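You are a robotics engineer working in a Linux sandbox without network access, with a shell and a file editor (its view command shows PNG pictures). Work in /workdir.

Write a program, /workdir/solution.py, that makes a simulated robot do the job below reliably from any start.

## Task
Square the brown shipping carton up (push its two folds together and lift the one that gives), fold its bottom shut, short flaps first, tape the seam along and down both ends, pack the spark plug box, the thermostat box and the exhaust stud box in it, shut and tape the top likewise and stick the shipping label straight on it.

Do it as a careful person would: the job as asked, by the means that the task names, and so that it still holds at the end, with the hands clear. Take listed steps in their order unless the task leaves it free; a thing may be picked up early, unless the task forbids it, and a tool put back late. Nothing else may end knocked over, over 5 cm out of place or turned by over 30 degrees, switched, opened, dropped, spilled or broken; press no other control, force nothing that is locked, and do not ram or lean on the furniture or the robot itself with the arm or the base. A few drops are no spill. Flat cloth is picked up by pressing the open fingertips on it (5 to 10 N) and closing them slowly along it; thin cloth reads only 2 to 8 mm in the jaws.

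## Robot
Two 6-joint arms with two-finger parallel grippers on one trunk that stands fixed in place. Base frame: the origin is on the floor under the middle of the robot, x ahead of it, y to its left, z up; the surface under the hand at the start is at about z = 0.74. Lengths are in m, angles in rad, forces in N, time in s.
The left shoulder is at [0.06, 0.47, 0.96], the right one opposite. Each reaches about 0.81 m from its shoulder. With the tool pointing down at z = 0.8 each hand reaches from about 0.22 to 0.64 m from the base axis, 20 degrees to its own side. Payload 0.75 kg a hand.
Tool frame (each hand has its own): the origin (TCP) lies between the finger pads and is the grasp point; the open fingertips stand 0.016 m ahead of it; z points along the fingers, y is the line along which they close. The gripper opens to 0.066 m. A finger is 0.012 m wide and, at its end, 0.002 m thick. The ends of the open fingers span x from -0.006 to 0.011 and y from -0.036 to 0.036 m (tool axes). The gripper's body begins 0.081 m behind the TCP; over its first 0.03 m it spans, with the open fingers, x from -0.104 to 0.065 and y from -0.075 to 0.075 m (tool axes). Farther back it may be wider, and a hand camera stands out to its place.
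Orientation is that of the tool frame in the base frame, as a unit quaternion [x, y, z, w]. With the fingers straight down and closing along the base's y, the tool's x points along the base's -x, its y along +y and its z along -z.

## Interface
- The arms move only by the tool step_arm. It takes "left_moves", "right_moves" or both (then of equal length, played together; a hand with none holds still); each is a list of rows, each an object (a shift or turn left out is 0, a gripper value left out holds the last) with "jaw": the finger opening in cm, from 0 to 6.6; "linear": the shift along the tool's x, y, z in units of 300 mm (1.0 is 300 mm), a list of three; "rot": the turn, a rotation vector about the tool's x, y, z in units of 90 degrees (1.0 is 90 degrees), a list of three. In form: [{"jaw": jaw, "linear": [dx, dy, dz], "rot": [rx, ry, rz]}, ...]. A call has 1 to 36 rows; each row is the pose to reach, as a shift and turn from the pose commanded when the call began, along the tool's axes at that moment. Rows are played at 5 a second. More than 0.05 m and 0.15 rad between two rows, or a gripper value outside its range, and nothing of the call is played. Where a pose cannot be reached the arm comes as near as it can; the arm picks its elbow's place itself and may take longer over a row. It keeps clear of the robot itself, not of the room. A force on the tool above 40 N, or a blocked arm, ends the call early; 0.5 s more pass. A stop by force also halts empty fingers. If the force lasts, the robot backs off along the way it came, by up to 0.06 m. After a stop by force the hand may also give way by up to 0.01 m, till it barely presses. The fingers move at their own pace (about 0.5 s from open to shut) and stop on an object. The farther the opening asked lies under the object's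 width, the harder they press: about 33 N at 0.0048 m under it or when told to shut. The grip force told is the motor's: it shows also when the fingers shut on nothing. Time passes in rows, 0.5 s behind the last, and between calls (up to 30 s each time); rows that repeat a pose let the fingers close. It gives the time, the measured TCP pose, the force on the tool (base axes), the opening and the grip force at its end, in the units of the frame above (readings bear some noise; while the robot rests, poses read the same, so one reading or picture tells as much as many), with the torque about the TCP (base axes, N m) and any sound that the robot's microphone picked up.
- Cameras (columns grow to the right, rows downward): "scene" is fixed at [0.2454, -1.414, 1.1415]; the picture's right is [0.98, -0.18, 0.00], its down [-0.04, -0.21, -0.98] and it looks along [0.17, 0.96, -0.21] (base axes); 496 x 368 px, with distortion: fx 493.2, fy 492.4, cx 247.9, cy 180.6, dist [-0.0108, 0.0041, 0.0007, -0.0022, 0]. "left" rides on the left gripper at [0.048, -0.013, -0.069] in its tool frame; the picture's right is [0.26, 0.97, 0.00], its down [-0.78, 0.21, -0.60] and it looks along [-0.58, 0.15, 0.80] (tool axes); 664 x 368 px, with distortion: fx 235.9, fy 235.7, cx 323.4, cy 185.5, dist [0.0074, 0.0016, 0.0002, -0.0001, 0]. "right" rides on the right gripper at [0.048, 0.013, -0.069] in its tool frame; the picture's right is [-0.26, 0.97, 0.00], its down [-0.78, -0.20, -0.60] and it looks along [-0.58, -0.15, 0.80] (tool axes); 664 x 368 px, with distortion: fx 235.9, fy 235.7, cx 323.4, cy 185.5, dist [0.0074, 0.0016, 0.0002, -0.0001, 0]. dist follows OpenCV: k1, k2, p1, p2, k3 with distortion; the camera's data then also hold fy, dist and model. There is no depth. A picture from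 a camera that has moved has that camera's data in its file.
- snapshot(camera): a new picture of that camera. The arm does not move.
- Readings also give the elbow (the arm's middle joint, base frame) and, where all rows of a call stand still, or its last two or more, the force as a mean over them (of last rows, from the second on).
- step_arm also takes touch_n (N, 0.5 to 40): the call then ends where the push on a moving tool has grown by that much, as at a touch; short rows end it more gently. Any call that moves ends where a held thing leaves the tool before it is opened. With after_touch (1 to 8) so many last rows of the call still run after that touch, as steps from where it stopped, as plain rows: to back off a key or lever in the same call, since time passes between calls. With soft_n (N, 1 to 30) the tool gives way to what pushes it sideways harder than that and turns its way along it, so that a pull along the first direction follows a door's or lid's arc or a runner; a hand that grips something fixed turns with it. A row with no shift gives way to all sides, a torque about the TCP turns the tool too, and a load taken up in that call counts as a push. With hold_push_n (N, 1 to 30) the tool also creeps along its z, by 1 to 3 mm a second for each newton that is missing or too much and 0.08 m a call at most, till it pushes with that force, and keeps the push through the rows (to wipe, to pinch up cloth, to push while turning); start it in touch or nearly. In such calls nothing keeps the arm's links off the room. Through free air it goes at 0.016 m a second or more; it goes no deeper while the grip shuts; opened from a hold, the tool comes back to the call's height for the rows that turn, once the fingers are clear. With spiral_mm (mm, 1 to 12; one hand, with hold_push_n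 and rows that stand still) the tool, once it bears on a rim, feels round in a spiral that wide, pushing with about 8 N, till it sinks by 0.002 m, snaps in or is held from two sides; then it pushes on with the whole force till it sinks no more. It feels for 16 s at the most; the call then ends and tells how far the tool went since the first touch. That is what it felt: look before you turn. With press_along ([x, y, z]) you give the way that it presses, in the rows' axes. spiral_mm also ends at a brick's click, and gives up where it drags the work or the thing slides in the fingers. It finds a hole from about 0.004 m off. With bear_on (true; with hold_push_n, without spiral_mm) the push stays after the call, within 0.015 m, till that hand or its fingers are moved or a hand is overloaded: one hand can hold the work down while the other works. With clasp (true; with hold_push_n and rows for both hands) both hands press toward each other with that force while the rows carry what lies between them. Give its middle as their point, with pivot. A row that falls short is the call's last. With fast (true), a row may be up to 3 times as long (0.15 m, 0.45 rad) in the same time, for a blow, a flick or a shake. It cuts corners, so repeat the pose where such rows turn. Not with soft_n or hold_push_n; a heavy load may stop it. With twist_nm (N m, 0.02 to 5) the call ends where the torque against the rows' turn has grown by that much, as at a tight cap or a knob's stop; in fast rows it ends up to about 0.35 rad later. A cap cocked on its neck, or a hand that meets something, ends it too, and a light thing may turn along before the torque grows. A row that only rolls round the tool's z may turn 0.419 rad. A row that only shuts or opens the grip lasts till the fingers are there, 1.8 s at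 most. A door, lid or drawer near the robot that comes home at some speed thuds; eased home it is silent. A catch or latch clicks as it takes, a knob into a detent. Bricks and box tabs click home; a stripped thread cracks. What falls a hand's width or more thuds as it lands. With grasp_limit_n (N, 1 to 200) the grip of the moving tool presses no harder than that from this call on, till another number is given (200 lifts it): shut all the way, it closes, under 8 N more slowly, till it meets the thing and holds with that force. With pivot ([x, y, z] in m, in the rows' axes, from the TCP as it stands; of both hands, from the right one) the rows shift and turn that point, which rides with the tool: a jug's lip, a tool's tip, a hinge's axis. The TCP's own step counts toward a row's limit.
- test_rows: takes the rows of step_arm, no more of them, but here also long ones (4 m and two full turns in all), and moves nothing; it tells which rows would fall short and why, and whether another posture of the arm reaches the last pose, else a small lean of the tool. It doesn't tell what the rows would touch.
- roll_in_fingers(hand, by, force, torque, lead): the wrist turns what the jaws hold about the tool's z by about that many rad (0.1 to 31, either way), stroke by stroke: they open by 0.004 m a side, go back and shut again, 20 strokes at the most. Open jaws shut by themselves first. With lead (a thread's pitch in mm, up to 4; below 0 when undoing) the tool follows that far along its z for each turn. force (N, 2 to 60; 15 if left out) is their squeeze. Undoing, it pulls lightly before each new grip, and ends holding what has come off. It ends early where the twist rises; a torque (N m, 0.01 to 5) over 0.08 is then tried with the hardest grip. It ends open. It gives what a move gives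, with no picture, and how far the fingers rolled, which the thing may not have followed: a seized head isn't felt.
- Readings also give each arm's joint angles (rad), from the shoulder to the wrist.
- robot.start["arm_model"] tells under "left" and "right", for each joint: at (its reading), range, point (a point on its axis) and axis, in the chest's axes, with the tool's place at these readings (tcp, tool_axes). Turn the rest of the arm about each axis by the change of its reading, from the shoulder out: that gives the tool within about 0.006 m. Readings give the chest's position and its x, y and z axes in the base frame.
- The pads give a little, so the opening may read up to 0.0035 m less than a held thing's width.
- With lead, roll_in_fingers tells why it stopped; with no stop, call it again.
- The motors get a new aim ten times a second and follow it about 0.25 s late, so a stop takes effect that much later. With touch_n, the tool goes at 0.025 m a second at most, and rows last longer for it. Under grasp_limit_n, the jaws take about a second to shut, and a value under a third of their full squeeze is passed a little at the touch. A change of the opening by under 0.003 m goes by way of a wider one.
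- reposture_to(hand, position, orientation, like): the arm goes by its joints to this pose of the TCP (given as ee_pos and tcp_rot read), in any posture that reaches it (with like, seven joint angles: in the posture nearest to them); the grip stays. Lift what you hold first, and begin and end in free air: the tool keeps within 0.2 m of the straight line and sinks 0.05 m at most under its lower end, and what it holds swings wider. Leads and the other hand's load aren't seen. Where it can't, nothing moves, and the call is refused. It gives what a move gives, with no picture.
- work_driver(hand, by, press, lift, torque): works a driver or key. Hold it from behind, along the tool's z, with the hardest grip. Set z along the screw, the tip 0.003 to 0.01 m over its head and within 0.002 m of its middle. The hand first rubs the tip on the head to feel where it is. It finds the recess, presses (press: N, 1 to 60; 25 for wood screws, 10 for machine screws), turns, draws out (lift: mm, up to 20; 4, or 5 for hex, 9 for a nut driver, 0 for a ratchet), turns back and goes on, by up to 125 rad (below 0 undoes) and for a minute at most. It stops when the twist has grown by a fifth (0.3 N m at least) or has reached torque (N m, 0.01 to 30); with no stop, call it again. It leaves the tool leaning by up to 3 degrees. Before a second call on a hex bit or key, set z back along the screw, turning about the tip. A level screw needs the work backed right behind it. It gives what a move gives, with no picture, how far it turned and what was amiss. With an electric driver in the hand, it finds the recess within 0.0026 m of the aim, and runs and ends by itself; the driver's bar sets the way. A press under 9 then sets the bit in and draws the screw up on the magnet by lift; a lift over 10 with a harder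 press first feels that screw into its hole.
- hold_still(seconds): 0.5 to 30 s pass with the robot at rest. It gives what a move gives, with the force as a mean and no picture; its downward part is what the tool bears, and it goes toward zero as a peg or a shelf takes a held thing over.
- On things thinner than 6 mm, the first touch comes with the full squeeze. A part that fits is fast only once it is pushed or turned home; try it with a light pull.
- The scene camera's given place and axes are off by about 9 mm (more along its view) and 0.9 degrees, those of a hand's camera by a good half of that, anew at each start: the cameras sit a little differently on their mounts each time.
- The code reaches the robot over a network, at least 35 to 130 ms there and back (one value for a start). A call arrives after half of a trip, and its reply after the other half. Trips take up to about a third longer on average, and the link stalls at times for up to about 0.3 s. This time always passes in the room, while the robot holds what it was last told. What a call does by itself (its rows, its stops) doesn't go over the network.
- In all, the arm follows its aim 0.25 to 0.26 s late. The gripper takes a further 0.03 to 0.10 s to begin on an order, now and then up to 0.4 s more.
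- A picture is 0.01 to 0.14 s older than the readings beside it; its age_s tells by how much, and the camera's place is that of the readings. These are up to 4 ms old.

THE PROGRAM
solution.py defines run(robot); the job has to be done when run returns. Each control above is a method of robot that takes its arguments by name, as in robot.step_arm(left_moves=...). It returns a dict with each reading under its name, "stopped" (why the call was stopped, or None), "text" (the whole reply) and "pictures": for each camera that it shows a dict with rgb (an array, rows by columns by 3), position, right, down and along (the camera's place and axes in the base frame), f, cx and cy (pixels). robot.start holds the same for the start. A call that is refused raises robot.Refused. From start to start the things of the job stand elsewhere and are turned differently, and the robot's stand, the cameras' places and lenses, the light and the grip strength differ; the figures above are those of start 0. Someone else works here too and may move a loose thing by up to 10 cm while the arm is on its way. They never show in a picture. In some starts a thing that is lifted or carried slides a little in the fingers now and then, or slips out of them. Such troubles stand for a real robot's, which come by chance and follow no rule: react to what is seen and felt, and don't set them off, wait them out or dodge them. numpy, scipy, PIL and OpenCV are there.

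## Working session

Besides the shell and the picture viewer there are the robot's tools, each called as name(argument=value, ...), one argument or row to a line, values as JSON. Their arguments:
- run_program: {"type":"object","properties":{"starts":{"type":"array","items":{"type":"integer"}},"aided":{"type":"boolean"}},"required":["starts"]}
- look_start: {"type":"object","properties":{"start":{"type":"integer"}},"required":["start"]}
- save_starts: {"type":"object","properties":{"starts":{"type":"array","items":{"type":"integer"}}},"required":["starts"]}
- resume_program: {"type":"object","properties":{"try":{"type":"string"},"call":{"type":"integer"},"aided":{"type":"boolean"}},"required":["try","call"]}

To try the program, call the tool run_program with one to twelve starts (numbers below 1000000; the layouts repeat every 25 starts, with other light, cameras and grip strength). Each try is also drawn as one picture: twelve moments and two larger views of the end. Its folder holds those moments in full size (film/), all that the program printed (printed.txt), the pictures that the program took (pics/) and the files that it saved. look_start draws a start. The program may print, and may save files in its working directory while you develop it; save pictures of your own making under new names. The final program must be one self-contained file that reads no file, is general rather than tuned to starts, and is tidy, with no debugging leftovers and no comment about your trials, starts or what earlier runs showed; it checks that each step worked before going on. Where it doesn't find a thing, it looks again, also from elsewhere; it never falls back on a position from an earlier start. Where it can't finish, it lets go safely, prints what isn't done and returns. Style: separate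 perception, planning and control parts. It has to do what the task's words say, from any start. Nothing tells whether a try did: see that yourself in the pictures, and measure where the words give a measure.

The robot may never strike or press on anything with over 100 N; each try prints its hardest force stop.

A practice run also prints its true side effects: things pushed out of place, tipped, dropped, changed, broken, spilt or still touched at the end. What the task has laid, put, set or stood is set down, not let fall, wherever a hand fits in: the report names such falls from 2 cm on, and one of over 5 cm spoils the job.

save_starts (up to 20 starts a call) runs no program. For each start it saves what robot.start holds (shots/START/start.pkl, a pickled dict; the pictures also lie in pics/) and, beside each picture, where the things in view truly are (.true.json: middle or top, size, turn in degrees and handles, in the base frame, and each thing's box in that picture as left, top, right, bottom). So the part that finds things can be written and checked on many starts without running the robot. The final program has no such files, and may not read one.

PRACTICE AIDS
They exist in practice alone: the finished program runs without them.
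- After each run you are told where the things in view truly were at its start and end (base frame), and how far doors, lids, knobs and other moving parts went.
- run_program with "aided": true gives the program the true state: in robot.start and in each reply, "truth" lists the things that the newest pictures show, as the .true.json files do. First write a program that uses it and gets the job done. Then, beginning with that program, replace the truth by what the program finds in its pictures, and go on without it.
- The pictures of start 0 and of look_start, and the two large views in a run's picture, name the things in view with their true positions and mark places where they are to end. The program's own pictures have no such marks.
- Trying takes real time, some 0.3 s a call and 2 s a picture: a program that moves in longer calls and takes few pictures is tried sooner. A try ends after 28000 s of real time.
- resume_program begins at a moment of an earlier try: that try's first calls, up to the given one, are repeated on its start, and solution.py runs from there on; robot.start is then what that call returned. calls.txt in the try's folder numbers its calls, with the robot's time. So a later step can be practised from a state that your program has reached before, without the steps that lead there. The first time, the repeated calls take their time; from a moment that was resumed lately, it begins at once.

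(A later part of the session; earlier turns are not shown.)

```bash
cd /workdir; cat src/p_job.py | head -420
```

```text
# =============================================================================
# The job
# =============================================================================

STAYS_OPEN = 50 * DEG
CREASING_TIME = 6.0
FULL_TAIL, LEAST_TAIL = 0.051, 0.033
# A picture that shows something quite unexpected can also make a fit break down.
TROUBLES = (Failure, ArithmeticError, LookupError, ValueError, cv2.error)


class Job:
    """The steps of the job. Each looks before it acts and checks its result, so that it can be tried again."""

    def __init__(self, robot):
        self.world = World()
        self.pilot = Pilot(robot, self.world)
        self.lookout = Lookout(self.pilot, self.world)
        self.left, self.right = self.arms = self.pilot.arms
        self.squaring_station = self.folding_station = self.taping_station = None
        self.grasp = self.gun_home = self.labelling = None
        self.manoeuvres = []
        self.squeeze = 0.022
        self.jammed = False

    def steps(self):
        closing = [("fold the short flaps", self.fold_short_flaps), ("fold the long flaps", self.fold_long_flaps),
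                   ("tape the seam", self.tape_seam)]
        return [("look over the table", self.lay_out), ("square the carton up", self.square_up),
                ("stand the carton up", self.stand_up), *((f"{what} of the bottom", step) for what, step in closing),
                ("turn the carton over", self.turn_over), ("spread the top flaps", self.splay),
                *((f"pack the {name}", partial(self.pack, name)) for name in PACKING),
                *((f"{what} of the top", step) for what, step in closing), ("stick the label on", self.stick_label)]

    def insist(self, step, tries=5):
        for left in reversed(range(tries)):
            try:
                self.put_back()
                return step()
            except TROUBLES as trouble:
                note("TROUBLE", repr(trouble)[:90], where())
                self.withdraw()
                if not left:
                    raise

    def withdraw(self):
        """Draw the hands away from whatever they were doing."""
        self.pilot.halt()
        self.lookout.in_doubt = True
        for arm in self.arms:
            with suppress(Failure):
                self.pilot.retreat([arm], 0.04, 0.03)

    def put_back(self):
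        """Return a box or the tape gun that a failed try has left in a hand or out of its place."""
        if self.world.carried and self.grasp.arm.held_width:
            self.set_down(self.grasp.arm, self.grasp.pose, HOVER, JAW_OPEN)
        self.world.carried = None
        if self.gun_home:
            self.return_gun()

    def leave(self):
        """Set down what the hands still hold and take them clear."""
        for chore in (self.put_back, self.put_back, partial(self.pilot.begin, {})):
            try:
                chore()
            except TROUBLES:
                self.withdraw()

    # ---- making room

    def lay_out(self):
        self.lookout.survey()
        world, arms = self.world, self.arms
        self.taping_station, taping = plan_taping_station(arms, world.table, world.furniture)
        self.folding_station, folding = plan_folding_station(arms, world.table, world.fixtures, self.taping_station)
        self.squaring_station, squaring = plan_squaring_station(arms, world.table, world.fixtures, self.folding_station)
        self.manoeuvres = taping + folding + squaring
        probe("survey")

    def clear_table(self, manoeuvres):
        """Put aside the boxes that are in the way of these manoeuvres."""
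        for _ in range(8):
            plan = plan_clearing(self.arms, self.world, manoeuvres, self.folding_station)
            if not plan:
                return
            name, grasp, place = plan
            grasp = grasp.adapted(self.lookout.goods(name))
            if grasp:
                self.take(name, grasp)
                self.set_down(grasp.arm, place.pose @ grasp.hold, HOVER, JAW_OPEN)
                self.world.goods[name] = place
                probe(name)
        raise Failure("the boxes do not stay out of the way")

    def take(self, name, grasp):
        pilot, arm = self.pilot, grasp.arm
        pilot.begin({arm: [grasp.pose + HOVER * EZ, grasp.pose]}, jaws={arm: JAW_OPEN}, within=0.003)
        seen = find_goods(name, [pilot.look(arm)], self.world.table)
        probe(name, seen)
        if seen and not grasp.adapted(seen):
            self.world.goods[name] = seen
            raise Failure(f"the {name} has been moved")
        pilot.travel({arm: grasp.pose}, SLOW, within=0.002)
        pilot.seize(arm, name, grasp.box.size[0], 0.007, JAW_OPEN)
        self.grasp, self.world.carried = grasp, name
        arm.load = Block(grasp.hold.inverse(), grasp.box.size + 0.01).spheres
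        pilot.move({arm: grasp.pose + HOVER * EZ})

    def set_down(self, arm, pose, height, jaw):
        """Lower a box from this height until it rests on something, and let it go."""
        pilot = self.pilot
        pilot.go({arm: [pose + height * EZ, pose]}, within=0.003)
        pilot.travel({arm: pose + 0.045 * EZ}, BRISK, within=0.002)
        for above in (0.022, 0):
            pilot.move({arm: pose + above * EZ}, SLOW)
            if arm.lag[2] < -0.01:
                pilot.move({arm: arm.aim - (arm.lag[2] + 0.003) * EZ}, SLOW)
                break
        pilot.grip(arm, jaw)
        self.world.carried = None
        pilot.move({arm: [arm.aim @ Pose(-0.025 * EZ), pose + height * EZ]})

    # ---- erecting the carton

    def place_flat_carton(self):
        """Slide the flat carton to where both hands can work on it; gives its pose."""
        world, pilot, flat = self.world, self.pilot, self.lookout.calibration.carton
        for _ in range(7):
            self.clear_table(self.manoeuvres + list(slidings(self.arms, world, flat, self.squaring_station)))
            flat = self.lookout.flat_carton(flat)
            shift, turn = flat.gap(self.squaring_station)
            if shift < 0.02 and turn < 5 * DEG:
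                return flat
            plan = plan_sliding(self.arms, world, flat, self.squaring_station)
            pilot.begin(plan.ways, jaws=plan.jaws)
            self.lookout.confirm_carton(next(iter(plan.ways)))
            if isinstance(plan, Shifting):
                self.bear(plan, 0.008, [(1, SLOW)], rises=(0.002, 0.004))
                pilot.retreat(self.arms, 0.0, 0.05)
            else:
                arm, way = plan.arm, plan.ways[plan.arm]
                rise = (pilot.touch_table({arm: way[1]})[0] + 0.003) * EZ
                pilot.queue({arm: way[1] + rise}, SLOW)
                pilot.queue({arm: plan.push(0) + rise}, SLOW)
                pilot.move({arm: lambda share: plan.push(share) + rise}, SLOW)
                pilot.move({arm: [plan.push(1, 0.015) + rise, way[-1]]})
            flat = plan.goal
        raise Failure("the flat carton does not slide into place")

    def square_up(self):
        carton = self.lookout.known_carton() if self.lookout.foreseen else self.world.carton
        if carton.skew < STAYS_OPEN:
            carton = self.open_carton(self.place_flat_carton() if carton.skew < 10 * DEG else flat_under(carton))
        if carton.skew < STAYS_OPEN:
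            raise Failure("the carton has not stayed open")

    def open_carton(self, flat):
        """Push the folds together, lift the one that gives and bend the carton past square; gives the carton."""
        pilot, (left, right) = self.pilot, self.arms
        plan = Squaring(self.arms, flat)
        pilot.begin(plan.ways, jaws=plan.jaws)
        self.lookout.confirm_carton(left)
        self.lookout.foreseen = [opened_up := Squaring.result(flat)]
        left_height, right_height = pilot.touch_table({left: plan.stop(0.011, 0), right: plan.push(0.014, 0)})
        pilot.queue({left: plan.stop(0.001, left_height)}, CREEP)
        pilot.move({left: plan.stop(0.001, left_height - 0.002)}, CREEP)
        pilot.travel({right: plan.push(0.008, right_height + 0.008)}, CREEP, within=0.001)
        pilot.move({right: plan.push(-0.011, right_height + 0.009)}, CREEP)
        met = flat.local(right.pose(plan.LIFTING_TIP))[0] - FLAT_HALF
        probe("state", "met", round(met, 4), round(left_height, 4), round(right_height, 4))
        felt = Squaring(self.arms, flat @ Pose((met, 0, right_height)))
        self.squeeze += 0.003
        pilot.move({right: felt.push(-self.squeeze, 0.019)}, CREEP / 2)
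        probe("state", "squeezed")
        for start, end in pairwise(vec(6, 20, 45, 75, 94) * DEG):
            pilot.move({left: plan.stop(0.001, left_height + 0.002 * min(1.5, end) - 0.001, end),
                        right: span(partial(felt.lift, squeeze=self.squeeze), start, end)}, SLOW)
            probe("state", "lift")
        pilot.queue({right: span(lambda lean: felt.lift(94 * DEG, lean=lean), 0, 31 * DEG)}, SLOW)
        pilot.move({right: felt.bend(0)}, CREEP)
        pilot.queue({left: plan.ways[left][-1]})
        for stage in range(5):
            pilot.move({right: span(felt.bend, stage, stage + 1)}, SLOW)
            probe("state", "bend")
        pilot.retreat([right], 0.0, 0.06)
        return self.lookout.carton(opened_up)

    def stand_up(self):
        pilot, carton = self.pilot, self.lookout.known_carton()
        if carton.upright:
            return
        plan = plan_standing(self.arms, self.world.things, carton, self.folding_station)
        arm, way = plan.arm, plan.ways[plan.arm]
        pilot.begin(plan.ways, jaws=plan.jaws)
        self.lookout.confirm_carton(arm)
        pilot.travel({arm: way[1]}, SLOW, within=0.002)
        pilot.queue({arm: plan.hold(0)}, SLOW, jaws={arm: 0.012})
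        pilot.seize(arm, "flap", BOARD, 0.0025, plan.jaws[arm])
        probe("state", "pinched", arm.name, arm.opening)
        self.lookout.foreseen = plan.cartons[-1:]
        try:
            pilot.move({arm: plan.hold})
            pilot.move({arm: plan.hold(1) - (plan.LIFT + 0.001) * EZ}, CREEP)
            probe("state", "stood")
        finally:
            pilot.grip(arm, 0.04)
        pilot.move({arm: way[-1]})
        if not self.lookout.carton(plan.cartons[-1]).upright:
            raise Failure("the carton does not stand")

    # ---- moving it between the hands

    def bear(self, plan, squeeze, legs, rises=()):
        """Clasp the carton, take it through the plan's stages, each leg at its speed, and let go.
        Fingertips that start on the table first rise off it, where they would jam."""
        gap, start = self.pilot.clasp(plan, squeeze), 0
        rises = {arm: (rise - min(0, arm.lag[2])) * EZ for arm, rise in zip(self.arms, rises)}

        def pose(arm, stage):
            return plan.clasp(arm, stage, gap) + rises.get(arm, 0)
        probe("state", "clasped", round(gap, 4))
        self.pilot.queue({arm: pose(arm, 0) for arm in rises}, CREEP)
        for end, speed in legs:
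            self.pilot.move({arm: span(partial(pose, arm), start, end) for arm in self.arms}, speed)
            probe("state", "borne")
            start = end
        self.pilot.move({arm: plan.ways[arm][-1] + rises.get(arm, 0) for arm in self.arms}, SLOW)

    def bring_to(self, station, within=0.02, work=None):
        """Carry the upright carton to a station, unless it is there or the work can be done where it is; gives the carton."""
        for _ in range(3):
            carton = self.lookout.known_carton()
            shift, turn = station_of(carton).gap(station)
            if max(shift, 0.2 * turn) < within or work and work(self.arms, carton).merit(self.world.things) > 0.3:
                return carton
            plan = plan_carrying(self.arms, self.world.things, carton, station)
            self.pilot.begin(plan.ways, jaws=plan.jaws)
            self.lookout.confirm_carton(self.left)
            self.bear(plan, 0.01, [(1, SLOW)])
            self.lookout.carton(plan.cartons[-1].resting())
        raise Failure("the carton does not follow the hands")

    def turn_over(self):
        if self.lookout.known_carton().flaps[1].min() > SHUT_FLAP:
            return
        plan = plan_turning(self.arms, self.world.things, self.bring_to(self.taping_station, 0.03), self.folding_station)
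        self.pilot.begin(plan.ways, jaws=plan.jaws)
        self.lookout.confirm_carton(self.left)
        self.lookout.foreseen = [turned := plan.cartons[-1].turned_over().resting()]
        self.bear(plan, 0.016, [(1, SLOW), (5, BRISK), (6, CREEP)])
        if self.lookout.carton(turned).flaps[1].min() < SHUT_FLAP:
            raise Failure("the carton has not turned over")

    # ---- flaps

    def swing_flaps(self, plan, start, end, rounds=0):
        paths = {arm: span(partial(plan.push, arm), start, end) for arm in self.arms}
        self.pilot.press(paths, rounds) if rounds else self.pilot.move(paths, SLOW)
        probe("state", "swing", round(end / DEG))

    def reach_flaps(self, plan):
        self.pilot.begin(plan.ways, jaws=plan.jaws)
        self.lookout.confirm_carton(self.left)
        self.pilot.travel({arm: way[1] for arm, way in plan.ways.items()}, BRISK, within=0.002)
        self.pilot.queue({arm: plan.push(arm, plan.start) for arm in self.arms}, SLOW)

    def fold_short_flaps(self):
        carton = self.bring_to(self.folding_station, 0.03, ShortFolding)
        plan = ShortFolding(self.arms, carton)
        self.reach_flaps(plan)
        self.swing_flaps(plan, 0, np.pi / 2, 2)
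        self.swing_flaps(plan, np.pi / 2, plan.OVERBEND, 2)
        self.pilot.pause(CREASING_TIME)
        self.swing_flaps(plan, plan.OVERBEND, 70 * DEG)
        self.pilot.retreat(self.arms, 0.06, 0.0)
        squared = Carton(carton.pose, np.pi / 2, carton.flaps)
        if self.lookout.carton(squared.folded(np.pi / 2, carton.flaps[0, 0])).flaps[0, 1::2].min() < 45 * DEG:
            raise Failure("a short flap has sprung open")

    def fold_long_flaps(self):
        """They jam on a short flap that has sprung up a little; the next try then folds the short ones again."""
        if self.jammed and self.lookout.known_carton().flaps[0, ::2].max() < 20 * DEG:
            self.fold_short_flaps()
        carton = self.bring_to(self.folding_station, 0.03)
        plan = LongFolding(self.arms, carton)
        self.reach_flaps(plan)
        self.swing_flaps(plan, plan.start, 0)
        self.jammed = True
        self.swing_flaps(plan, 0, 100 * DEG)
        self.jammed = False
        self.pilot.pause(CREASING_TIME)
        self.swing_flaps(plan, 100 * DEG, 40 * DEG)
        self.pilot.retreat(self.arms, 0.0, 0.04)
        if self.lookout.carton(carton.folded(np.pi / 2, 48 * DEG)).flaps[0].min() < 30 * DEG:
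            raise Failure("a long flap has sprung open")

    def splay(self):
        carton = self.bring_to(self.folding_station)
        plan = Splaying(self.arms, carton)
        self.reach_flaps(plan)
        self.swing_flaps(plan, 0, plan.OVERBEND, 1)
        self.swing_flaps(plan, plan.OVERBEND, -30 * DEG)
        self.pilot.retreat(self.arms, 0.0, 0.05)
        if self.lookout.carton(carton.folded(0, plan.REST)).flaps[0, ::2].max() > -35 * DEG:
            raise Failure("a long flap has not stayed out")

    # ---- packing

    def pack(self, name):
        world, lookout = self.world, self.lookout
        if not (lookout.in_doubt and lookout.packed(name)):
            self.put_in(name, self.bring_to(self.folding_station, 0.035))
            if not lookout.packed(name):
                raise Failure(f"the {name} is not in the carton")
        probe(name, None, "packed")
        del world.goods[name]

    def put_in(self, name, carton):
        box = self.lookout.goods(name)
        plan = plan_packing(self.arms[:1], box, name, carton, self.world.obstacles(box))
        if not plan:
            self.clear_table(self.manoeuvres)
            raise Failure(f"the {name} could not be packed from where it was")
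        grasp, pose = plan
        self.take(name, grasp)
        self.pilot.go({grasp.arm: [pose + 0.16 * EZ, pose]})
        self.lookout.confirm_carton(grasp.arm)
        self.set_down(grasp.arm, pose, 0.16, box.size[0] + 0.008)

    # ---- taping

    def tape_seam(self):
        """A strip that leaves a gap or runs only part of the way down an end gets another laid over it."""
        if not (self.lookout.in_doubt and self.lookout.taped(FULL_TAIL)):
            self.lay_strip()
            if not self.lookout.taped(FULL_TAIL):
                self.lay_strip()
                if not self.lookout.taped(LEAST_TAIL):
                    raise Failure("the tape does not cover the seam and both ends")

    def lay_strip(self):
        plan = Taping(self.arms, self.bring_to(self.taping_station, 0.015))
        self.take_gun(self.lookout.gun(), plan.postures[self.right][1])
        self.pilot.go({self.right: plan.ways[self.right]}, BRISK, within=0.002)
        plan = Taping(self.arms, self.world.carton, self.lookout.gun_in_hand(plan))
        self.hold_flaps(plan)
        self.anchor_tape(plan)
        self.lay_tape(plan)
        self.cut_tape(plan, self.lay_tail(plan))
        self.return_gun()

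    def take_gun(self, gun, bend=None):
        pilot, arm, pose = self.pilot, self.right, gun @ Taping.GRIP
        pilot.go({arm: [pose @ Pose(-0.06 * EZ), pose]}, jaws={arm: 0.044}, bend=bend)
        if not gun_lies_at(pilot.look(arm), gun):
            raise Failure("the tape gun has been moved")
        self.gun_home = self.gun_home or gun
        pilot.travel({arm: pose}, SLOW, within=0.001)
        pilot.seize(arm, "tape gun's handle", 0.022, 0.004, 0.044)
        arm.load, self.world.gun = GUN.at(Taping.GRIP.inverse()), None
        pilot.move({arm: pose + 0.06 * EZ}, SLOW)

    def return_gun(self):
        for _ in range(3):
            if self.right.held_width:
                self.set_gun_down()
            gun = self.lookout.gun()
            shift, turn = (gun @ Taping.GRIP).gap(self.gun_home @ Taping.GRIP)
            if shift < 0.022 and turn < 12 * DEG:
                self.gun_home = None
                return
            self.take_gun(gun)
        raise Failure("the tape gun is not back in its place")

    def set_gun_down(self):
        pilot, arm, pose = self.pilot, self.right, self.gun_home @ Taping.GRIP
        pilot.begin({arm: [pose + 0.07 * EZ, pose]}, BRISK, bend=arm.bend)
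        pilot.move({arm: pose + 0.04 * EZ}, SLOW)
        with suppress(Blocked):
            pilot.move({arm: pose + 0.001 * EZ}, CREEP / 2, touch_n=15)
        probe("state", "gun down", (arm.pose.p - pose.p).round(3))
        pilot.grip(arm, 0.044)
        self.world.gun = self.gun_home
        pilot.move({arm: arm.aim @ Pose(-0.05 * EZ)}, SLOW)

    def hold_flaps(self, plan):
        pilot, arm = self.pilot, self.left
        pilot.go({arm: plan.ways[arm]}, within=0.002)
        self.lookout.confirm_carton(arm)
        pilot.move({arm: plan.hold_flaps(0)}, SLOW)
        pilot.grip(arm, 0.04)
        pilot.move({arm: plan.hold_flaps(plan.FIRMLY)}, CREEP)
        probe("state", "holding")
        self.world.carton = self.world.carton.folded(np.pi / 2, np.pi / 2)

    def anchor_tape(self, plan):
        """Roll the tape's end onto the carton; once it sticks, the tape is heard to rip off its roll."""
        pilot = self.pilot
        for _ in range(3):
            pilot.travel({self.right: plan.roller(*plan.START)}, SLOW, within=0.002)
            pilot.heard = ""
            twist = self.wind_up(plan, plan.PRESSED, -1)
            self.roll(plan, [plan.UP], twist)
            if "rip" in pilot.heard:
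                self.roll(plan, [plan.PAST_THE_EDGE], twist)
                return
            pilot.queue({self.right: [plan.roller(*plan.OFF_THE_WALL), plan.roller(*plan.READY)]}, SLOW)
        raise Failure("the tape's end does not stick")

    def lay_tape(self, plan):
        """Roll the tape along the seam. Where the roller meets the top tells how far it is from the hand."""
        height = self.roll(plan, plan.ONTO_THE_TOP)
        plan.grip -= np.clip(height - plan.ON_THE_TOP, -8, 8) / 1000 * EX
        self.roll(plan, plan.ALONG[:1])
        self.steady_carton(plan)
        self.roll(plan, plan.ALONG[1:] + plan.OVER_THE_EDGE)
```

```bash
cd /workdir; sed -n 420,560p src/p_job.py; cat src/q_run.py; grep -n "class Taping" -A130 src/k_moves.py
```

```text
    def lay_tail(self, plan):
        """Roll down the far end, and again if the tape was not heard to unroll; gives the hand's twist."""
        for doubt in (0, 7, 14):
            stations = [plan.OFF_THE_FAR_WALL] * bool(doubt) + [(x - doubt, z, lean) for x, z, lean in plan.BEYOND_THE_EDGE]
            sag = stations[-1][1] - self.roll(plan, stations)
            x, height, lean = plan.ON_THE_FAR_WALL
            x, z = x + doubt, height + sag
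            self.pilot.heard = ""
            self.roll(plan, [(x - 17 - 2 * doubt, z, lean - 3), (x, z, lean)])
            twist = self.wind_up(plan, (x, z, lean), 1)
            while height > 3 - plan.TAIL and z > -plan.TAIL:
                z -= min(20, height + plan.TAIL)
                height = self.roll(plan, [(x, z, lean)], twist)
            if "rip" in self.pilot.heard:
                break
        return twist

    def wind_up(self, plan, station, way):
        """Twist the hand until the roller presses hard enough on a wall; gives the twist.
        The fingers resist more as they are pried apart, so a weak grip has to be pried farther."""
        needed, twist = np.interp(self.right.grip_force, (20, 24, 29), (14, 8, 1)), 5
        for _ in range(4):
            self.roll(plan, [station], way * twist)
            if self.pried > needed - 1.5:
                break
            twist = min(twist + needed - self.pried, 22)
        return way * twist

    @property
    def pried(self):
        """By how many degrees the gun has turned between the fingers."""
        return 3800 * (self.right.opening - self.right.held_width)

    def steady_carton(self, plan):
        """Take the left hand out of the gun's way and press it on the carton's edge."""
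        pilot, arm = self.pilot, self.left
        pilot.move({arm: plan.hold_flaps(0.02) @ Pose(-0.03 * EZ)})
        pilot.go(plan.steadying.ways, jaws=plan.steadying.jaws, within=0.002)
        pilot.queue({arm: plan.steady(0)}, SLOW)
        with suppress(Blocked):
            pilot.move({arm: plan.steady(plan.FIRMLY)}, CREEP)
        probe("state", "steady")

    def cut_tape(self, plan, twist):
        """Lean the gun back onto its blade until the tape is heard to snap, and take both hands off the carton."""
        pilot = self.pilot
        for stations in (plan.CUT, plan.CUT_HARDER) * 2:
            self.roll(plan, stations, twist)
            if pilot.heard.rfind("snap") > pilot.heard.rfind("rip"):
                break
        self.roll(plan, plan.AWAY[:1])
        pilot.move({self.right: plan.roller(*plan.AWAY[1])})
        pilot.move({self.left: plan.steady(0.03)})

    def roll(self, plan, stations, twist=0):
        """Take the roller through stations, steering it back onto the seam; gives its height at the end, in mm.
        It carries on after a stop, since the tape ties the gun to the carton until it is cut."""
        arm, across = self.right, plan.top.R[:, 1]
        for station in stations:
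            aside = 0.8 * np.clip(arm.lag @ across, -0.012, 0.012)
            with suppress(Blocked):
                self.pilot.move({arm: plan.within_reach(arm, *station, twist) + aside * across}, CREEP)
            if not arm.held_width:
                raise Failure("the tape gun has slipped out of the fingers")
            probe("roller", plan, (*station, twist))
        return 1000 * plan.top.local((arm.pose @ plan.twisted(np.sign(twist) * self.pried).inverse()).p)[2]

    # ---- the label

    def stick_label(self):
        plan = self.labelling or self.peel_label()
        if plan.holder.loaded:
            self.aim_label(plan)
            self.lay_label(plan)
        else:
            self.pilot.begin({plan.presser: plan.ways[plan.presser]}, jaws={plan.presser: plan.jaws[plan.presser]})
            self.dab(plan, plan.WHILE_HELD)
        self.dab(plan, plan.WHEN_FREE)
        self.pilot.move({plan.presser: [plan.press(plan.WHEN_FREE[-1], 0.02), plan.ways[plan.presser][0]]})
        if abs(self.lookout.label_on_carton(plan).yaw) > 8 * DEG:
            print("The label is on, but not straight.")

    def peel_label(self):
        """Draw the label off the feeder; gives the plan for sticking it on."""
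        self.lookout.known_carton()
        pilot, carton = self.pilot, self.bring_to(plan_labelling_station(self.arms, self.world))
        label = self.lookout.label_on_feeder()
        if not label:
            raise Failure("there is no label on the feeder")
        peeling, plan = plan_labelling(self.arms, carton, label)
        arm, way = peeling.arm, peeling.ways[peeling.arm]
        pilot.begin(peeling.ways, jaws=peeling.jaws, within=0.002)
        pilot.travel({arm: way[1]}, SLOW, within=0.001)
        pilot.grip(arm, 0.0)
        self.labelling, arm.load = plan, Block(plan.hold.inverse() @ Pose(-0.02 * EZ), LABEL.size + 0.04 * EZ).spheres
        pilot.move({arm: way[2:]}, CREEP)
        return plan

    def aim_label(self, plan):
        """Bring the label over its spot, and see how it sits in the fingers."""
        self.pilot.go(plan.ways, BRISK, jaws=plan.jaws, within=0.002)
        hold = self.lookout.label_in_hand(plan)
        if not hold:
            if self.lookout.label_on_feeder():
                self.labelling = None
                self.pilot.grip(plan.holder, JAW_OPEN)
                raise Failure("the label has stayed on the feeder")
            self.pilot.go(plan.ways, BRISK, jaws=plan.jaws, within=0.002)
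        self.lookout.confirm_carton(plan.presser)
        plan.hold = hold or plan.hold

    def lay_label(self, plan):
        """Lay the label down and press its free end on; then the holder slips out from under the other."""
        pilot, holder = self.pilot, plan.holder
        pilot.travel({holder: plan.lay(-0.02, 0.065)}, SLOW, within=0.002)
        pilot.move({holder: [plan.lay(-0.022, 0.045), plan.lay(-0.031, 0.025), plan.lay(-0.035, 0.008)]}, CREEP)
        probe("state", "laid")
        pilot.travel({plan.presser: plan.press(plan.WHILE_HELD[0], 0.015)}, within=0.002)
        self.dab(plan, plan.WHILE_HELD)
        holder.let_go()
        pilot.move({holder: plan.lay(-0.035, 0.012)}, CREEP, jaws={holder: 0.008})
        pilot.queue({holder: plan.lay(-0.07, 0.016)}, CREEP)
        pilot.move({holder: plan.lay(-0.13, 0.04)})

    def dab(self, plan, places):
        """Press the fingertips on the label at each place; a stroke would drag the light carton along."""
        arm = plan.presser
        for x in places:
            self.pilot.queue({arm: [plan.press(plan.spot.local(arm.aim(FINGERTIP))[0], 0.008), plan.press(x, 0.008)]}, SLOW)
            self.pilot.move({arm: plan.press(x, -0.007)}, CREEP)
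        probe("state", "dabbed")


def run(robot):
    job = Job(robot)
    steps = job.steps()
    try:
        while steps:
            job.insist(steps[0][1])
            del steps[0]
    except TROUBLES as trouble:
        print(f"Stopped, because {trouble}. Not done: {'; '.join(what for what, _ in steps)}.")
    job.leave()
248:class Taping(Manoeuvre):
249-    """The right hand rolls the gun up the carton's right end, along the seam and down the left end, and leans it
250-    back onto its blade. The left hand holds the flaps down ahead of the roller, then steadies the carton's edge.
251-    The roller's stations give its place along the carton and above its top, in mm, and the gun's lean in degrees.
252-    On a wall the handle pries the fingers apart, so there the hand also twists ahead of the gun by some degrees."""
253-    GRIP = tips_at(vec(-0.172, 0.035, -0.023), pointing(0, 57 * DEG))
254-    READY, START = (155, -35, 22), (135, -58, 16)
255-    PRESSED, UP, PAST_THE_EDGE, OFF_THE_WALL = (112, -57, 13), (112, -3, 15), (114, 14, 17), (150, -3, 22)
256-    ONTO_THE_TOP, ON_THE_TOP = [(102, 21, 18), (90, 16, 18), (87, -2, 17)], 8
257-    ALONG = [(10, -4, 15), (-45, -4, 13), (-104, -4, 13)]
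258-    OVER_THE_EDGE, BEYOND_THE_EDGE = [(-112, 14, 20)], [(-128, 18, 48), (-135, 8, 55)]
259-    ON_THE_FAR_WALL, OFF_THE_FAR_WALL = (-110, -9, 62), (-138, -36, 55)
260-    TAIL, SAG = 50, 5
261-    FIRMLY = -0.042
262-    CUT = [(-110, -48, 55), (-110, -54, 39)]
263-    CUT_HARDER = [(-108, -58, 31)]
264-    AWAY = [(-160, -50, 42), (-160, 40, 28)]
265-
266-    def __init__(self, arms, carton, grip=GRIP):
267-        self.top, self.grip = carton.top, grip
268-        left, right = arms
269-        stations = [self.READY, self.START, *self.ONTO_THE_TOP[:2], *self.ALONG[::2], (-90, -6, 45), (-140, -10, 60), *self.AWAY]
270-        self.ways = {left: [self.hold_flaps(0.075), self.hold_flaps(0)], right: [self.roller(*s) for s in stations]}
271-        self.jaws, self.cartons = {left: JAW_OPEN, right: 0.022}, [carton]
272-        self.steadying = Manoeuvre({left: [self.steady(0.02), self.steady(0)]}, {left: SHUT})
273-
274-    def within_reach(self, arm, x, z, lean, twist):
275-        """The pose for a station; short of it if that would stretch the arm, less twisted if the wrist is at its limit."""
276-        x += next((short for short in range(0, 60, 3) if not arm.chain.stretched_by(self.roller(x + short, z, lean))), 0)
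277-        poses = [self.roller(x, z, lean, twist - less) for less in range(12)]
278-        return next((pose for pose in poses if arm.chain.solve(pose, arm.bend) is not None), poses[0])
279-
280-    def roller(self, x, z, lean, twist=0):
281-        return self.top @ Pose(vec(x, self.SAG, z) / 1000, axes(-EY, x=-EZ) @ rot_z(lean * DEG)) @ self.twisted(twist)
282-
283-    def twisted(self, twist):
284-        """The tool's pose in the gun's frame."""
285-        return self.grip @ Pose(R=rot_z(-twist * DEG))
286-
287-    def hold_flaps(self, height):
288-        R = pointing(0, 42 * DEG)
289-        return self.top @ Pose(vec(-0.06, 0, height) - R @ vec(0.011, 0, 0.016), R)
290-
291-    def steady(self, height):
292-        return self.top @ tips_at(vec(-0.07, 0.062, height), pointing(-40 * DEG, 30 * DEG, np.pi))
293-
294-
295-class Peeling(Manoeuvre):
296-    """A hand pinches the label's free end from above and below and draws it off the feeder."""
297-    PINCH = Pose(-0.035 * EX)
298-
299-    def __init__(self, arm, label, askew, roll):
300-        self.arm, self.askew, self.roll = arm, askew, roll
301-        pinch = tips_at(self.PINCH.p, pointing(askew, 14 * DEG, roll))
302-        way = [pinch - 0.045 * direction(askew, 10 * DEG)] + [pinch + vec(x, 0, z) for x, z in (
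303-            (0, 0), (-0.01, 0.003), (-0.04, 0.01), (-0.085, 0.02), (-0.105, 0.05))]
304-        self.ways, self.jaws = {arm: [label @ pose for pose in way]}, {arm: 0.03}
305-
306-
307-class Labelling(Manoeuvre):
308-    """The holder lays the label on a top flap, free end first, and keeps its own body beyond the carton's end.
309-    The presser presses the label on, from that end. hold is the holder's pose in the label's frame."""
310-    DROOP = Peeling.PINCH @ Pose(R=rot_y(10 * DEG)) @ Peeling.PINCH.inverse()
311-    WHILE_HELD, WHEN_FREE = np.linspace(0.04, 0.004, 4), np.linspace(-0.008, -0.044, 4)
312-
313-    def __init__(self, peeling, presser, carton, flap, turn, dip, roll):
314-        self.holder, self.presser, self.pressing = peeling.arm, presser, pointing(np.pi, dip, roll)
315-        self.hold = tips_at(Peeling.PINCH.p, pointing(peeling.askew, 0, peeling.roll))
316-        self.pitch = 21 * DEG / np.cos(peeling.askew)
317-        self.spot = carton.top @ Pose(0.038 * flap * EY, rot_z(turn)) @ Pose(-0.055 * abs(peeling.askew) * EX)
318-        self.ways = {self.holder: [self.lay(-0.02, 0.085), self.lay(-0.035, 0.008), self.lay(-0.13, 0.04)],
319-                     presser: [self.press(0.11, 0.08), self.press(0.04, 0), self.press(-0.044, 0)]}
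320-        self.jaws = {self.holder: 0.0, presser: 0.04}
321-
322-    def lay(self, x, height):
323-        return self.spot @ Pose((x, 0, height), rot_y(self.pitch)) @ Peeling.PINCH.inverse() @ self.hold
324-
325-    def press(self, x, height):
326-        return self.spot @ tips_at(vec(x, 0, height + 0.003), self.pressing)
```

```bash
cd /workdir; cat src/m_ctrl.py src/n_look.py
```

```text
# =============================================================================
# Control
# =============================================================================

ROW_TIME, ROWS_A_CALL = 0.2, 36
FAST, BRISK, SLOW, CREEP = 0.2, 0.12, 0.06, 0.025
TURN_RADIUS, LEAST_BEND = 0.3, 0.07


class Blocked(Failure):
    """A move was stopped or fell short."""


class Arm:
    """One arm's aim and the command that leads its soft, sticking joints there."""

    def __init__(self, name, start):
        self.name = name
        self.chain = Chain(name, start)
        self.read(start)
        self.jaw = JAW_OPEN
        self.let_go()
        self.lead = np.array([[-2.5, -50, -7, -3, -3.5, -2], [2.5, 11, 7, 3, 3.5, 2]]) * 1e-3
        self.sent = self.read_pose
        self.aim_where_it_is()

    def read(self, reply):
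        self.reading = six(reply[self.name + "_joint angles"])
        self.read_pose = Pose(reply[self.name + "_ee_pos"], Rotation.from_quat(reply[self.name + "_tcp_rot"]).as_matrix())
        self.force = np.array(reply[self.name + "_wrist_force"])
        self.opening, self.grip_force = reply[self.name + "_gripper_width"], reply[self.name + "_grasp_force"]

    def aim_where_it_is(self):
        self.queued = self.sent
        self.goal = self.reading.copy()
        self.sense = np.zeros(6)

    @property
    def pose(self):
        return self.chain.tool(self.reading + self.chain.errors[:6])

    @property
    def joints(self):
        return self.goal + self.chain.errors[:6]

    @property
    def aim(self):
        return self.chain.tool(self.joints)

    @property
    def lag(self):
        return self.aim.p - self.pose.p

    @property
    def loaded(self):
        return len(self.load.rows) > 0

    @property
    def has_lost_hold(self):
        return self.held_width is not None and self.opening < self.held_width / 2

    def let_go(self):
        self.load, self.held_width = Spheres(), None

    def row(self, pose, jaw):
        step = self.sent.inverse() @ pose
        return {"jaw": round(100 * jaw, 3), "linear": (step.p / 0.3).tolist(), "rot": (rot_vector(step.R) / (90 * DEG)).tolist()}

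    def _lead_scale(self):
        """Lifting the shoulder takes the more lead the farther out the wrist is."""
        scale = np.ones((2, 6))
        scale[0, 1] = np.hypot(*(self.chain.links(self.goal)[1] - self.chain.shoulder)[:2])
        return scale

    def command(self, joints):
        """Take these joint angles as the aim; gives the pose to command for them."""
        goal = joints - self.chain.errors[:6]
        self.sense = np.clip(self.sense + (goal - self.goal) / 0.0012, -1, 1)
        self.goal = goal
        back, forth = self.lead * self._lead_scale()
        return self.chain.tool(goal + back + (forth - back) * (self.sense + 1) / 2) - self.chain.errors[12:]

    def learn(self, gain):
        """After a move in free air, adapt the leads to how far the joints have stayed behind."""
        behind, scale = np.clip(self.goal - self.reading, -0.03, 0.03), self._lead_scale()
        for j in np.flatnonzero(np.abs(self.sense) > 0.9):
            way = int(self.sense[j] > 0)
            self.lead[way, j] += gain * behind[j] / scale[way, j]
            if j > 2:
                self.lead[1 - way, j] += 0.7 * gain * behind[j]

    @property
    def bend(self):
        return np.sign(self.joints[4])

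    def track(self, path):
        """A path as a function from its share to joint angles. It is a Route, a Pose to reach in a straight line,
        a list of such Poses, or a function from the share to a Pose, which is joined from the present aim."""
        if isinstance(path, Route):
            return path
        if isinstance(path, (Pose, list)):
            path = polyline([self.aim] + (path if isinstance(path, list) else [path]))
        bend, offset = self.bend, self.aim.p - path(0).p
        return lambda share: self.reach(path(share) + (1 - share) * offset, bend)

    def reach(self, pose, bend):
        """Joint angles for a pose; where the wrist would pass a limit, the tool is turned a little about the vertical."""
        for turn in sorted(range(-6, 7), key=abs):
            joints = self.chain.solve(Pose(pose.p, rot_z(turn * DEG) @ pose.R), bend)
            if joints is not None and np.abs(joints - self.joints).max() < 250 * DEG:
                return joints
        raise Failure(f"the {self.name} arm cannot reach {np.round(pose.p, 3)}")

    def ready_for(self, poses, bend=None):
        """Joint angles for the first pose, in a posture from which the further ones can follow."""
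        if not bend or self.chain.ease(poses, bend) == -np.inf:
            ease, bend = self.chain.best_bend(poses, self.bend)
            if ease == -np.inf:
                raise Failure(f"the {self.name} arm cannot work at {np.round(poses[0].p, 3)}")
        return self.chain.solve(poses[0], bend)


class Controller:
    """Plays paths of true tool poses on the robot and takes its pictures."""

    def __init__(self, robot):
        self.robot = robot
        self.left, self.right = self.arms = [Arm(name, robot.start) for name in ("left", "right")]
        self.rows = []
        self.heard = ""

    def _call(self, control, **arguments):
        try:
            reply = control(**arguments)
        except self.robot.Refused as refusal:
            self.halt()
            raise Failure(str(refusal)) from None
        for arm in self.arms:
            arm.read(reply)
        self.heard += str(reply.get("heard", ""))
        return reply

    def halt(self):
        self.rows = []
        for arm in self.arms:
            arm.aim_where_it_is()

    def look(self, arm):
        self.play()
        return View(self.robot.snapshot(camera=arm.name)["pictures"][arm.name], arm.chain, arm.reading)

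    def queue(self, paths, speed=BRISK, jaws=None):
        """Add rows for paths that run together, {arm: path}, easing in and out."""
        tracks = {arm: arm.track(path) for arm, path in paths.items()}
        shares = np.linspace(0, 1, 49)
        steps = np.full(48, 1e-9)
        for arm, track in tracks.items():
            joints = np.array([track(share) for share in shares])
            if np.abs(np.diff(np.vstack([arm.joints, joints]), axis=0)).max() > 0.7:
                raise Failure(f"the {arm.name} wrist would have to flip")
            poses = [arm.chain.tool(q) for q in joints]
            steps = np.max([steps, [stride(a, b) for a, b in zip(poses, poses[1:])],
                            0.15 * np.abs(np.diff(joints, axis=0)).max(1)], 0)
        marks = np.concatenate([[0], np.cumsum(steps)])
        count = int(np.ceil(marks[-1] / (speed * ROW_TIME))) + (2 if marks[-1] > 0.012 else 0)
        pace = np.minimum(1, np.minimum(np.arange(1, count + 1) / 2, np.arange(count, 0, -1) ** 1.5 / 6))
        for arm, jaw in (jaws or {}).items():
            arm.jaw = jaw
        for share in np.interp(np.cumsum(pace) / pace.sum() * marks[-1], marks, shares):
            self._add_row({arm: self._command(arm, track(share)) for arm, track in tracks.items()})

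    def _command(self, arm, joints):
        """Rows cannot take the wrist through its straight position, so it hops over that."""
        bend = joints[4] - arm.chain.errors[4]
        joints[4] += np.copysign(max(abs(bend), LEAST_BEND), bend) - bend
        if bend * arm.goal[4] < 0:
            self._reposture(arm, joints)
        return arm.command(joints)

    def _reposture(self, arm, joints):
        self.play()
        pose = arm.sent = arm.queued = arm.command(joints)
        self._call(self.robot.reposture_to, hand=arm.name, position=pose.p.tolist(), like=np.insert(arm.goal, 2, 0).tolist(),
                   orientation=Rotation.from_matrix(pose.R).as_quat().tolist())

    def _add_row(self, commands):
        gaps = [arm.queued.gap(pose) for arm, pose in commands.items()]
        parts = 1 + int(max([max(shift / 0.049, turn / 0.148) for shift, turn in gaps], default=0))
        for k in range(parts, 0, -1):
            for arm, pose in commands.items():
                arm.queued = arm.queued.toward(pose, 1 / k)
            self.rows.append([(arm.queued, arm.jaw) for arm in self.arms])

    def play(self, **options):
        """Play the queued rows. Where the robot wrongly takes a thing to have left a hand, they go on."""
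        while self.rows:
            rows = self.rows[:ROWS_A_CALL]
            moves = {arm.name + "_moves": [arm.row(*row) for row in column] for arm, column in zip(self.arms, zip(*rows))}
            reply = self._call(self.robot.step_arm, **moves, **options)
            stop = reply["stopped"] or ""
            for arm, (pose, _) in zip(self.arms, rows[-1]):
                arm.sent = arm.read_pose if stop else pose
            slip = re.search(r"row (\d+).*left the tool", stop)
            del self.rows[:max(1, int(slip[1]) - 1) if slip else ROWS_A_CALL]
            troubles = [stop] if stop and not slip else [reply[key] for key in reply if "out of reach" in key]
            for arm in self.arms:
                if arm.has_lost_hold:
                    arm.let_go()
                    troubles.append(f"the {arm.name} hand has lost its hold")
            if any(troubles):
                self.halt()
                raise Blocked(troubles[-1])

    def move(self, paths, speed=BRISK, jaws=None, **options):
        self.queue(paths, speed, jaws)
        self.play(**options)

    def travel(self, paths, speed=FAST, jaws=None, within=None):
        """A move through free air; with a tolerance, it is corrected until the tools are within it."""
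        self.move(paths, speed, jaws)
        for _ in range(3):
            for arm in paths:
                arm.learn(0.8 if within else 0.4)
            paths = [arm for arm in paths if within and arm.pose.gap(arm.aim)[0] > within]
            if not paths:
                break
            for arm in paths:
                behind = arm.goal - arm.reading
                arm.sense = np.where(np.abs(behind) > 0.002, np.sign(behind), arm.sense)
            self._add_row({arm: arm.command(arm.joints) for arm in paths})
            self.play()

    def press(self, paths, rounds, speed=SLOW):
        """A move against a load. The aim keeps its lead on the path, and gains as much as the tool stays behind."""
        leads = {arm: arm.aim.p - path(0).p for arm, path in paths.items()}
        self.move({arm: lambda share, arm=arm: paths[arm](share) + leads[arm] for arm in paths}, speed)
        for _ in range(rounds):
            self.move({arm: path(1) + np.clip(arm.lag, -0.025, 0.025) for arm, path in paths.items()}, CREEP)

    def pause(self, seconds):
        for _ in range(round(seconds / ROW_TIME)):
            self._add_row({})
        self.play()

    def grip(self, arm, jaw):
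        """Set the fingers' opening, which lets go of what they hold."""
        arm.jaw = jaw
        arm.let_go()
        self.pause(0.4)

    def seize(self, arm, what, width, within, jaw):
        """Shut the fingers on a thing of this width; if they miss it, they open again to jaw."""
        self.grip(arm, 0.0)
        if abs(arm.opening - width) > within:
            self.grip(arm, jaw)
            raise Failure(f"the fingers missed the {what}")
        arm.held_width = arm.opening


class Pilot(Controller):
    """Takes the hands from place to place, round the things of the world."""

    def __init__(self, robot, world):
        super().__init__(robot)
        self.world = world

    def go(self, ways, speed=FAST, jaws=None, within=None, bend=None):
        """Bring each arm to the first of its poses, {arm: poses}, in a posture that suits them all."""
        for arm, jaw in (jaws or {}).items():
            arm.jaw = jaw
        goals = {arm: arm.ready_for(poses, bend) for arm, poses in ways.items()}
        for stage in plan_routes(self.arms, goals, self.world.obstacles()):
            self.travel(stage, speed, within=within)

    def begin(self, ways, speed=FAST, jaws=None, within=None, bend=None):
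        """Like go, with an idle arm taken out of the way."""
        self.go({**{arm: [rest_pose(arm.chain)] for arm in self.arms}, **ways}, speed, jaws, within, bend)

    def retreat(self, arms, back, up):
        """Draw the tools back along their axes and up, or as much of that as they can."""
        for share in (1, 0.6, 0.3):
            goals = {arm: arm.aim + share * (up * EZ - back * arm.aim.R[:, 2]) for arm in arms}
            if all(arm.chain.ease([arm.aim, goal], arm.bend) > -np.inf for arm, goal in goals.items()):
                return self.move(goals)

    def touch_table(self, poses):
        """Lower the fingertips onto the table at these poses; gives how much higher than planned each met it."""
        self.travel({arm: pose + 0.014 * EZ for arm, pose in poses.items()}, BRISK, within=0.001)
        for depth in (0.002, 0.005):
            with suppress(Blocked):
                self.move({arm: pose - depth * EZ for arm, pose in poses.items() if arm.force[2] < 18}, CREEP)
        return [(arm.pose.p - pose.p)[2] for arm, pose in poses.items()]

    def clasp(self, plan, squeeze):
        """Close both hands on a thing until together they stay this far behind their aims; gives the aims' gap."""
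        self.travel({arm: plan.clasp(arm, 0, 0.012) + 0.008 * EZ for arm in self.arms}, BRISK, within=0.002)
        self.queue({arm: plan.clasp(arm, 0, 0.01) for arm in self.arms}, SLOW)
        inward, gap = unit(plan.clasp(self.left, 0, 0).p - plan.clasp(self.left, 0, 0.01).p), 0.003 - squeeze / 2
        for _ in range(6):
            self.move({arm: plan.clasp(arm, 0, gap) for arm in self.arms}, CREEP)
            missing = squeeze - (self.left.lag - self.right.lag) @ inward
            if abs(missing) < 0.0025:
                return gap
            gap -= missing / 2
        raise Failure("the carton is not between the hands")


# =============================================================================
# Looking: the hands' cameras are brought to where they see what is wanted
# =============================================================================

class Lookout:
    """Takes the pictures that keep the World up to date."""

    def __init__(self, pilot, world):
        self.pilot, self.world = pilot, world
        self.left, self.right = self.arms = pilot.arms
        self.calibration = self.doubted_place = None
        self.in_doubt, self.foreseen = False, []

    def look_from(self, poses):
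        self.pilot.go({arm: [pose] for arm, pose in poses.items()}, jaws={arm: JAW_OPEN for arm in poses if not arm.loaded})
        return [self.pilot.look(arm) for arm in poses]

    def watch(self, target, arms, distance=0.33, azimuth=None, dip=68 * DEG):
        obstacles = self.world.obstacles() + [arm_spheres(arm, arm.joints) for arm in self.arms if arm not in arms]
        return self.look_from({arm: plan_view(arm, target, distance, obstacles, azimuth, dip) for arm in arms})

    def overview(self, roll=0.0):
        """Pictures of the whole table from above, left and right by turns."""
        return [view for y in (0.45, 0.2) for view in self.look_from(
            {arm: Pose((0.34, y * arm.chain.side - 0.07, 1.07), pointing(0, 104 * DEG, roll * arm.chain.side)) for arm in self.arms})]

    def search(self, what, find, views):
        """What a finder makes of these pictures or, failing that, of more that are taken all over the table."""
        places = [(self.left, 0.42, 0.28), (self.right, 0.45, -0.55), (self.left, 0.5, 0.05), (self.left, 0.3, 0.1),
                  (self.right, 0.5, -0.2), (self.right, 0.3, -0.2), (self.right, 0.45, 0.0)]
        found = find(views)
        while found is None and places:
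            arm, x, y = places.pop(0)
            found = find(self.watch(vec(x, y, TABLE), [arm], dip=85 * DEG))
        if found is None:
            raise Failure(f"the {what} is nowhere to be seen")
        return found

    def calibrate(self):
        """Fit the arms' errors to views of the flat carton; gives the views."""
        for roll in (0.0, 0.6, -0.6):
            self.calibration = calibration = Calibration([arm.chain for arm in self.arms])
            views = self.overview(roll)
            place = find_flat_carton(views[1::2])
            if place is None:
                continue
            calibration.places.append(place)
            for view in views[1:]:
                calibration.add(view)
            for arm in self.arms:
                target = vec(np.clip(place[0], 0.37, 0.46), max(place[1], -0.25) + 0.03 * arm.chain.side, TABLE)
                for pose in calibration_poses(arm.chain, target, 6):
                    self.pilot.begin({arm: [pose]})
                    views.append(self.pilot.look(arm))
                    calibration.add(views[-1])
                calibration.fingers.append(match_fingers([view for view in views if view.chain is arm.chain]))
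            fits = calibration.solve()
            note("calibration", fits.round(2))
            good = [found.view.chain for (found, _), fit in zip(calibration.outlines, fits) if fit > 0.6]
            if min(good.count(arm.chain) for arm in self.arms) >= 4:
                return views
        raise Failure("the flat carton is not seen well enough")

    def survey(self):
        world, views = self.world, self.calibrate()
        near = self.look_from({self.left: Pose((0.36, 0.22, 1.0), pointing(-20 * DEG, 100 * DEG)),
                               self.right: Pose((0.38, -0.52, 1.0), pointing(0, 108 * DEG))})
        views += near
        table = world.table = find_table(views)
        world.leaflet = find_leaflet(views, table)
        world.gun = self.search("tape gun", partial(find_gun, table=table), near[1:])
        world.feeder = self.search("label feeder", partial(find_feeder, table=table), views)
        for name in GOODS:
            world.goods[name] = self.search(name, partial(find_goods, name, table=table), views)
        world.carton = lying_carton(self.calibration.carton, 2 * DEG)

    def flat_carton(self, expected):
        """The pose of the flat carton, which should lie about as expected."""
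        self.calibration.places.append(vec(*expected.p[:2], expected.yaw))
        self.world.carton = lying_carton(expected, 2 * DEG)
        flat = self.search("flat carton", lambda views: self.calibration.carton if self.calibration.relocate(views) else None,
                           self.watch(expected.p, self.arms, 0.32, dip=72 * DEG))
        self.world.carton = lying_carton(flat, 2 * DEG)
        probe("flat")
        return flat

    def carton(self, expected):
        """The carton as it is now. It should be as expected, or else as it was or as foreseen."""
        world = self.world
        guesses = list(dict.fromkeys([expected, world.carton, *self.foreseen]))
        world.carton = expected
        for distance, dip, tolerance in ((0.35, 62, 0.075), (0.38, 72, 0.085), (0.36, 50, 0.1), (0.42, 62, 0.15)):
            target = world.carton.pose.p
            views = self.watch(target - 0.02 * EZ, self.arms, distance, dip=dip * DEG)
            found, mismatch = track_carton(views, guesses, world.gun, self.in_doubt)
            if mismatch < 0.3:
                world.carton = found
                guesses.append(found)
            probe("carton", mismatch)
            if mismatch < tolerance and np.linalg.norm(found.pose.p - target) < 0.06:
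                self.in_doubt, self.foreseen = False, []
                return found
        raise Failure("the carton is not recognised")

    def known_carton(self):
        return self.carton(self.world.carton) if self.in_doubt else self.world.carton

    def confirm_carton(self, arm):
        """A last look before the hands touch the carton, in case somebody has moved it.
        A place that has been doubted and found right is not doubted again."""
        carton = self.world.carton
        if self.doubted_place and stride(self.doubted_place, carton.pose) < 0.01:
            self.doubted_place = None
        elif carton_has_moved(self.pilot.look(arm), carton, self.world.gun):
            self.doubted_place = carton.pose
            raise Failure("the carton is not where it was")

    def goods(self, name):
        """One of the small boxes, looked at anew from close by."""
        place = self.world.goods[name].pose.p
        arm = min(self.arms, key=lambda arm: np.linalg.norm(arm.chain.shoulder - place) - 0.1 * arm.chain.side)
        box = self.search(name, partial(find_goods, name, table=self.world.table), self.watch(place, [arm], 0.25, dip=85 * DEG))
        self.world.goods[name] = box
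        probe(name)
        return box

    def gun(self):
        """The tape gun on the table; if it has slipped out of the hand, it is looked for under that."""
        world, held = self.world, self.right.pose @ Taping.GRIP.inverse()
        world.gun = world.gun or on_table(*held.p[:2], held.yaw, GUN_HEIGHT)
        views = self.watch(world.gun((-0.15, 0.04, 0)), [self.right], 0.3, azimuth=0.0, dip=104 * DEG)
        world.gun = self.search("tape gun", partial(find_gun, table=world.table), views)
        probe("gun")
        return world.gun

    def gun_in_hand(self, plan):
        """The tool's pose in the frame of the gun that it holds."""
        expected = self.right.pose @ plan.grip.inverse()
        views = self.watch(expected((-0.08, 0.04, 0)), [self.left], 0.3, azimuth=plan.top.yaw, dip=50 * DEG)
        gun = track_gun(views[0], expected)
        probe("held gun", gun, expected)
        return (gun or expected).inverse() @ self.right.pose

    def packed(self, name):
        """Whether one of the small boxes is in the carton."""
        carton = self.known_carton()
        return any(shows_in_carton(name, *self.watch(carton.pose.p, [self.left], 0.3, carton.pose.yaw, dip * DEG), carton)
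                   for dip in (76, 66))

    def taped(self, depth):
        """Whether tape runs along the whole upper seam and this far down both ends."""
        carton = self.carton(self.world.carton)
        if carton.flaps[0].min() < SHUT_FLAP:
            return False
        obstacles, yaw = self.world.obstacles(), carton.pose.yaw
        views = self.look_from({arm: plan_view(arm, carton.top((-0.1 * arm.chain.side, 0, -0.03)), 0.22, obstacles, azimuth, 60 * DEG)
                                for arm, azimuth in zip(self.arms, (yaw, yaw + np.pi - 0.4))})
        note("TAPE", np.round(measure_tape(views, carton), 3))
        return min(measure_tape(views, carton)) > depth

    def label_on_feeder(self):
        """The pose of the label on the feeder, or None. The feeder is looked for anew if the label is not where it was."""
        world = self.world
        for distance, dip in ((0.24, 75), (0.3, 85), (0.22, 62)):
            views = self.watch(world.feeder(LABEL.pose.p), [self.left], distance, dip=dip * DEG)
            label = find_label(views, world.feeder @ LABEL.pose, 0.014)
            probe("label", label)
            if label:
                world.feeder = label @ LABEL.pose.inverse()
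                return label
            world.feeder = self.search("label feeder", partial(find_feeder, table=world.table), views)
        return None

    def label_in_hand(self, plan):
        """The holder's pose in the frame of the label that it holds, as the presser sees it; or None."""
        expected = plan.holder.pose @ plan.hold.inverse() @ plan.DROOP
        label = find_label([self.pilot.look(plan.presser)], expected, 0.04)
        probe("label", label)
        return label and label.inverse() @ expected @ plan.hold

    def label_on_carton(self, plan):
        """The label's pose beside the planned one."""
        for dip in (85, 70):
            label = find_label(self.watch(plan.spot.p, [plan.presser], 0.24, dip=dip * DEG), plan.spot, 0.03)
            probe("label", label, plan.spot)
            if label:
                return plan.spot.inverse() @ label
        raise Failure("the label is not seen on the carton")
```

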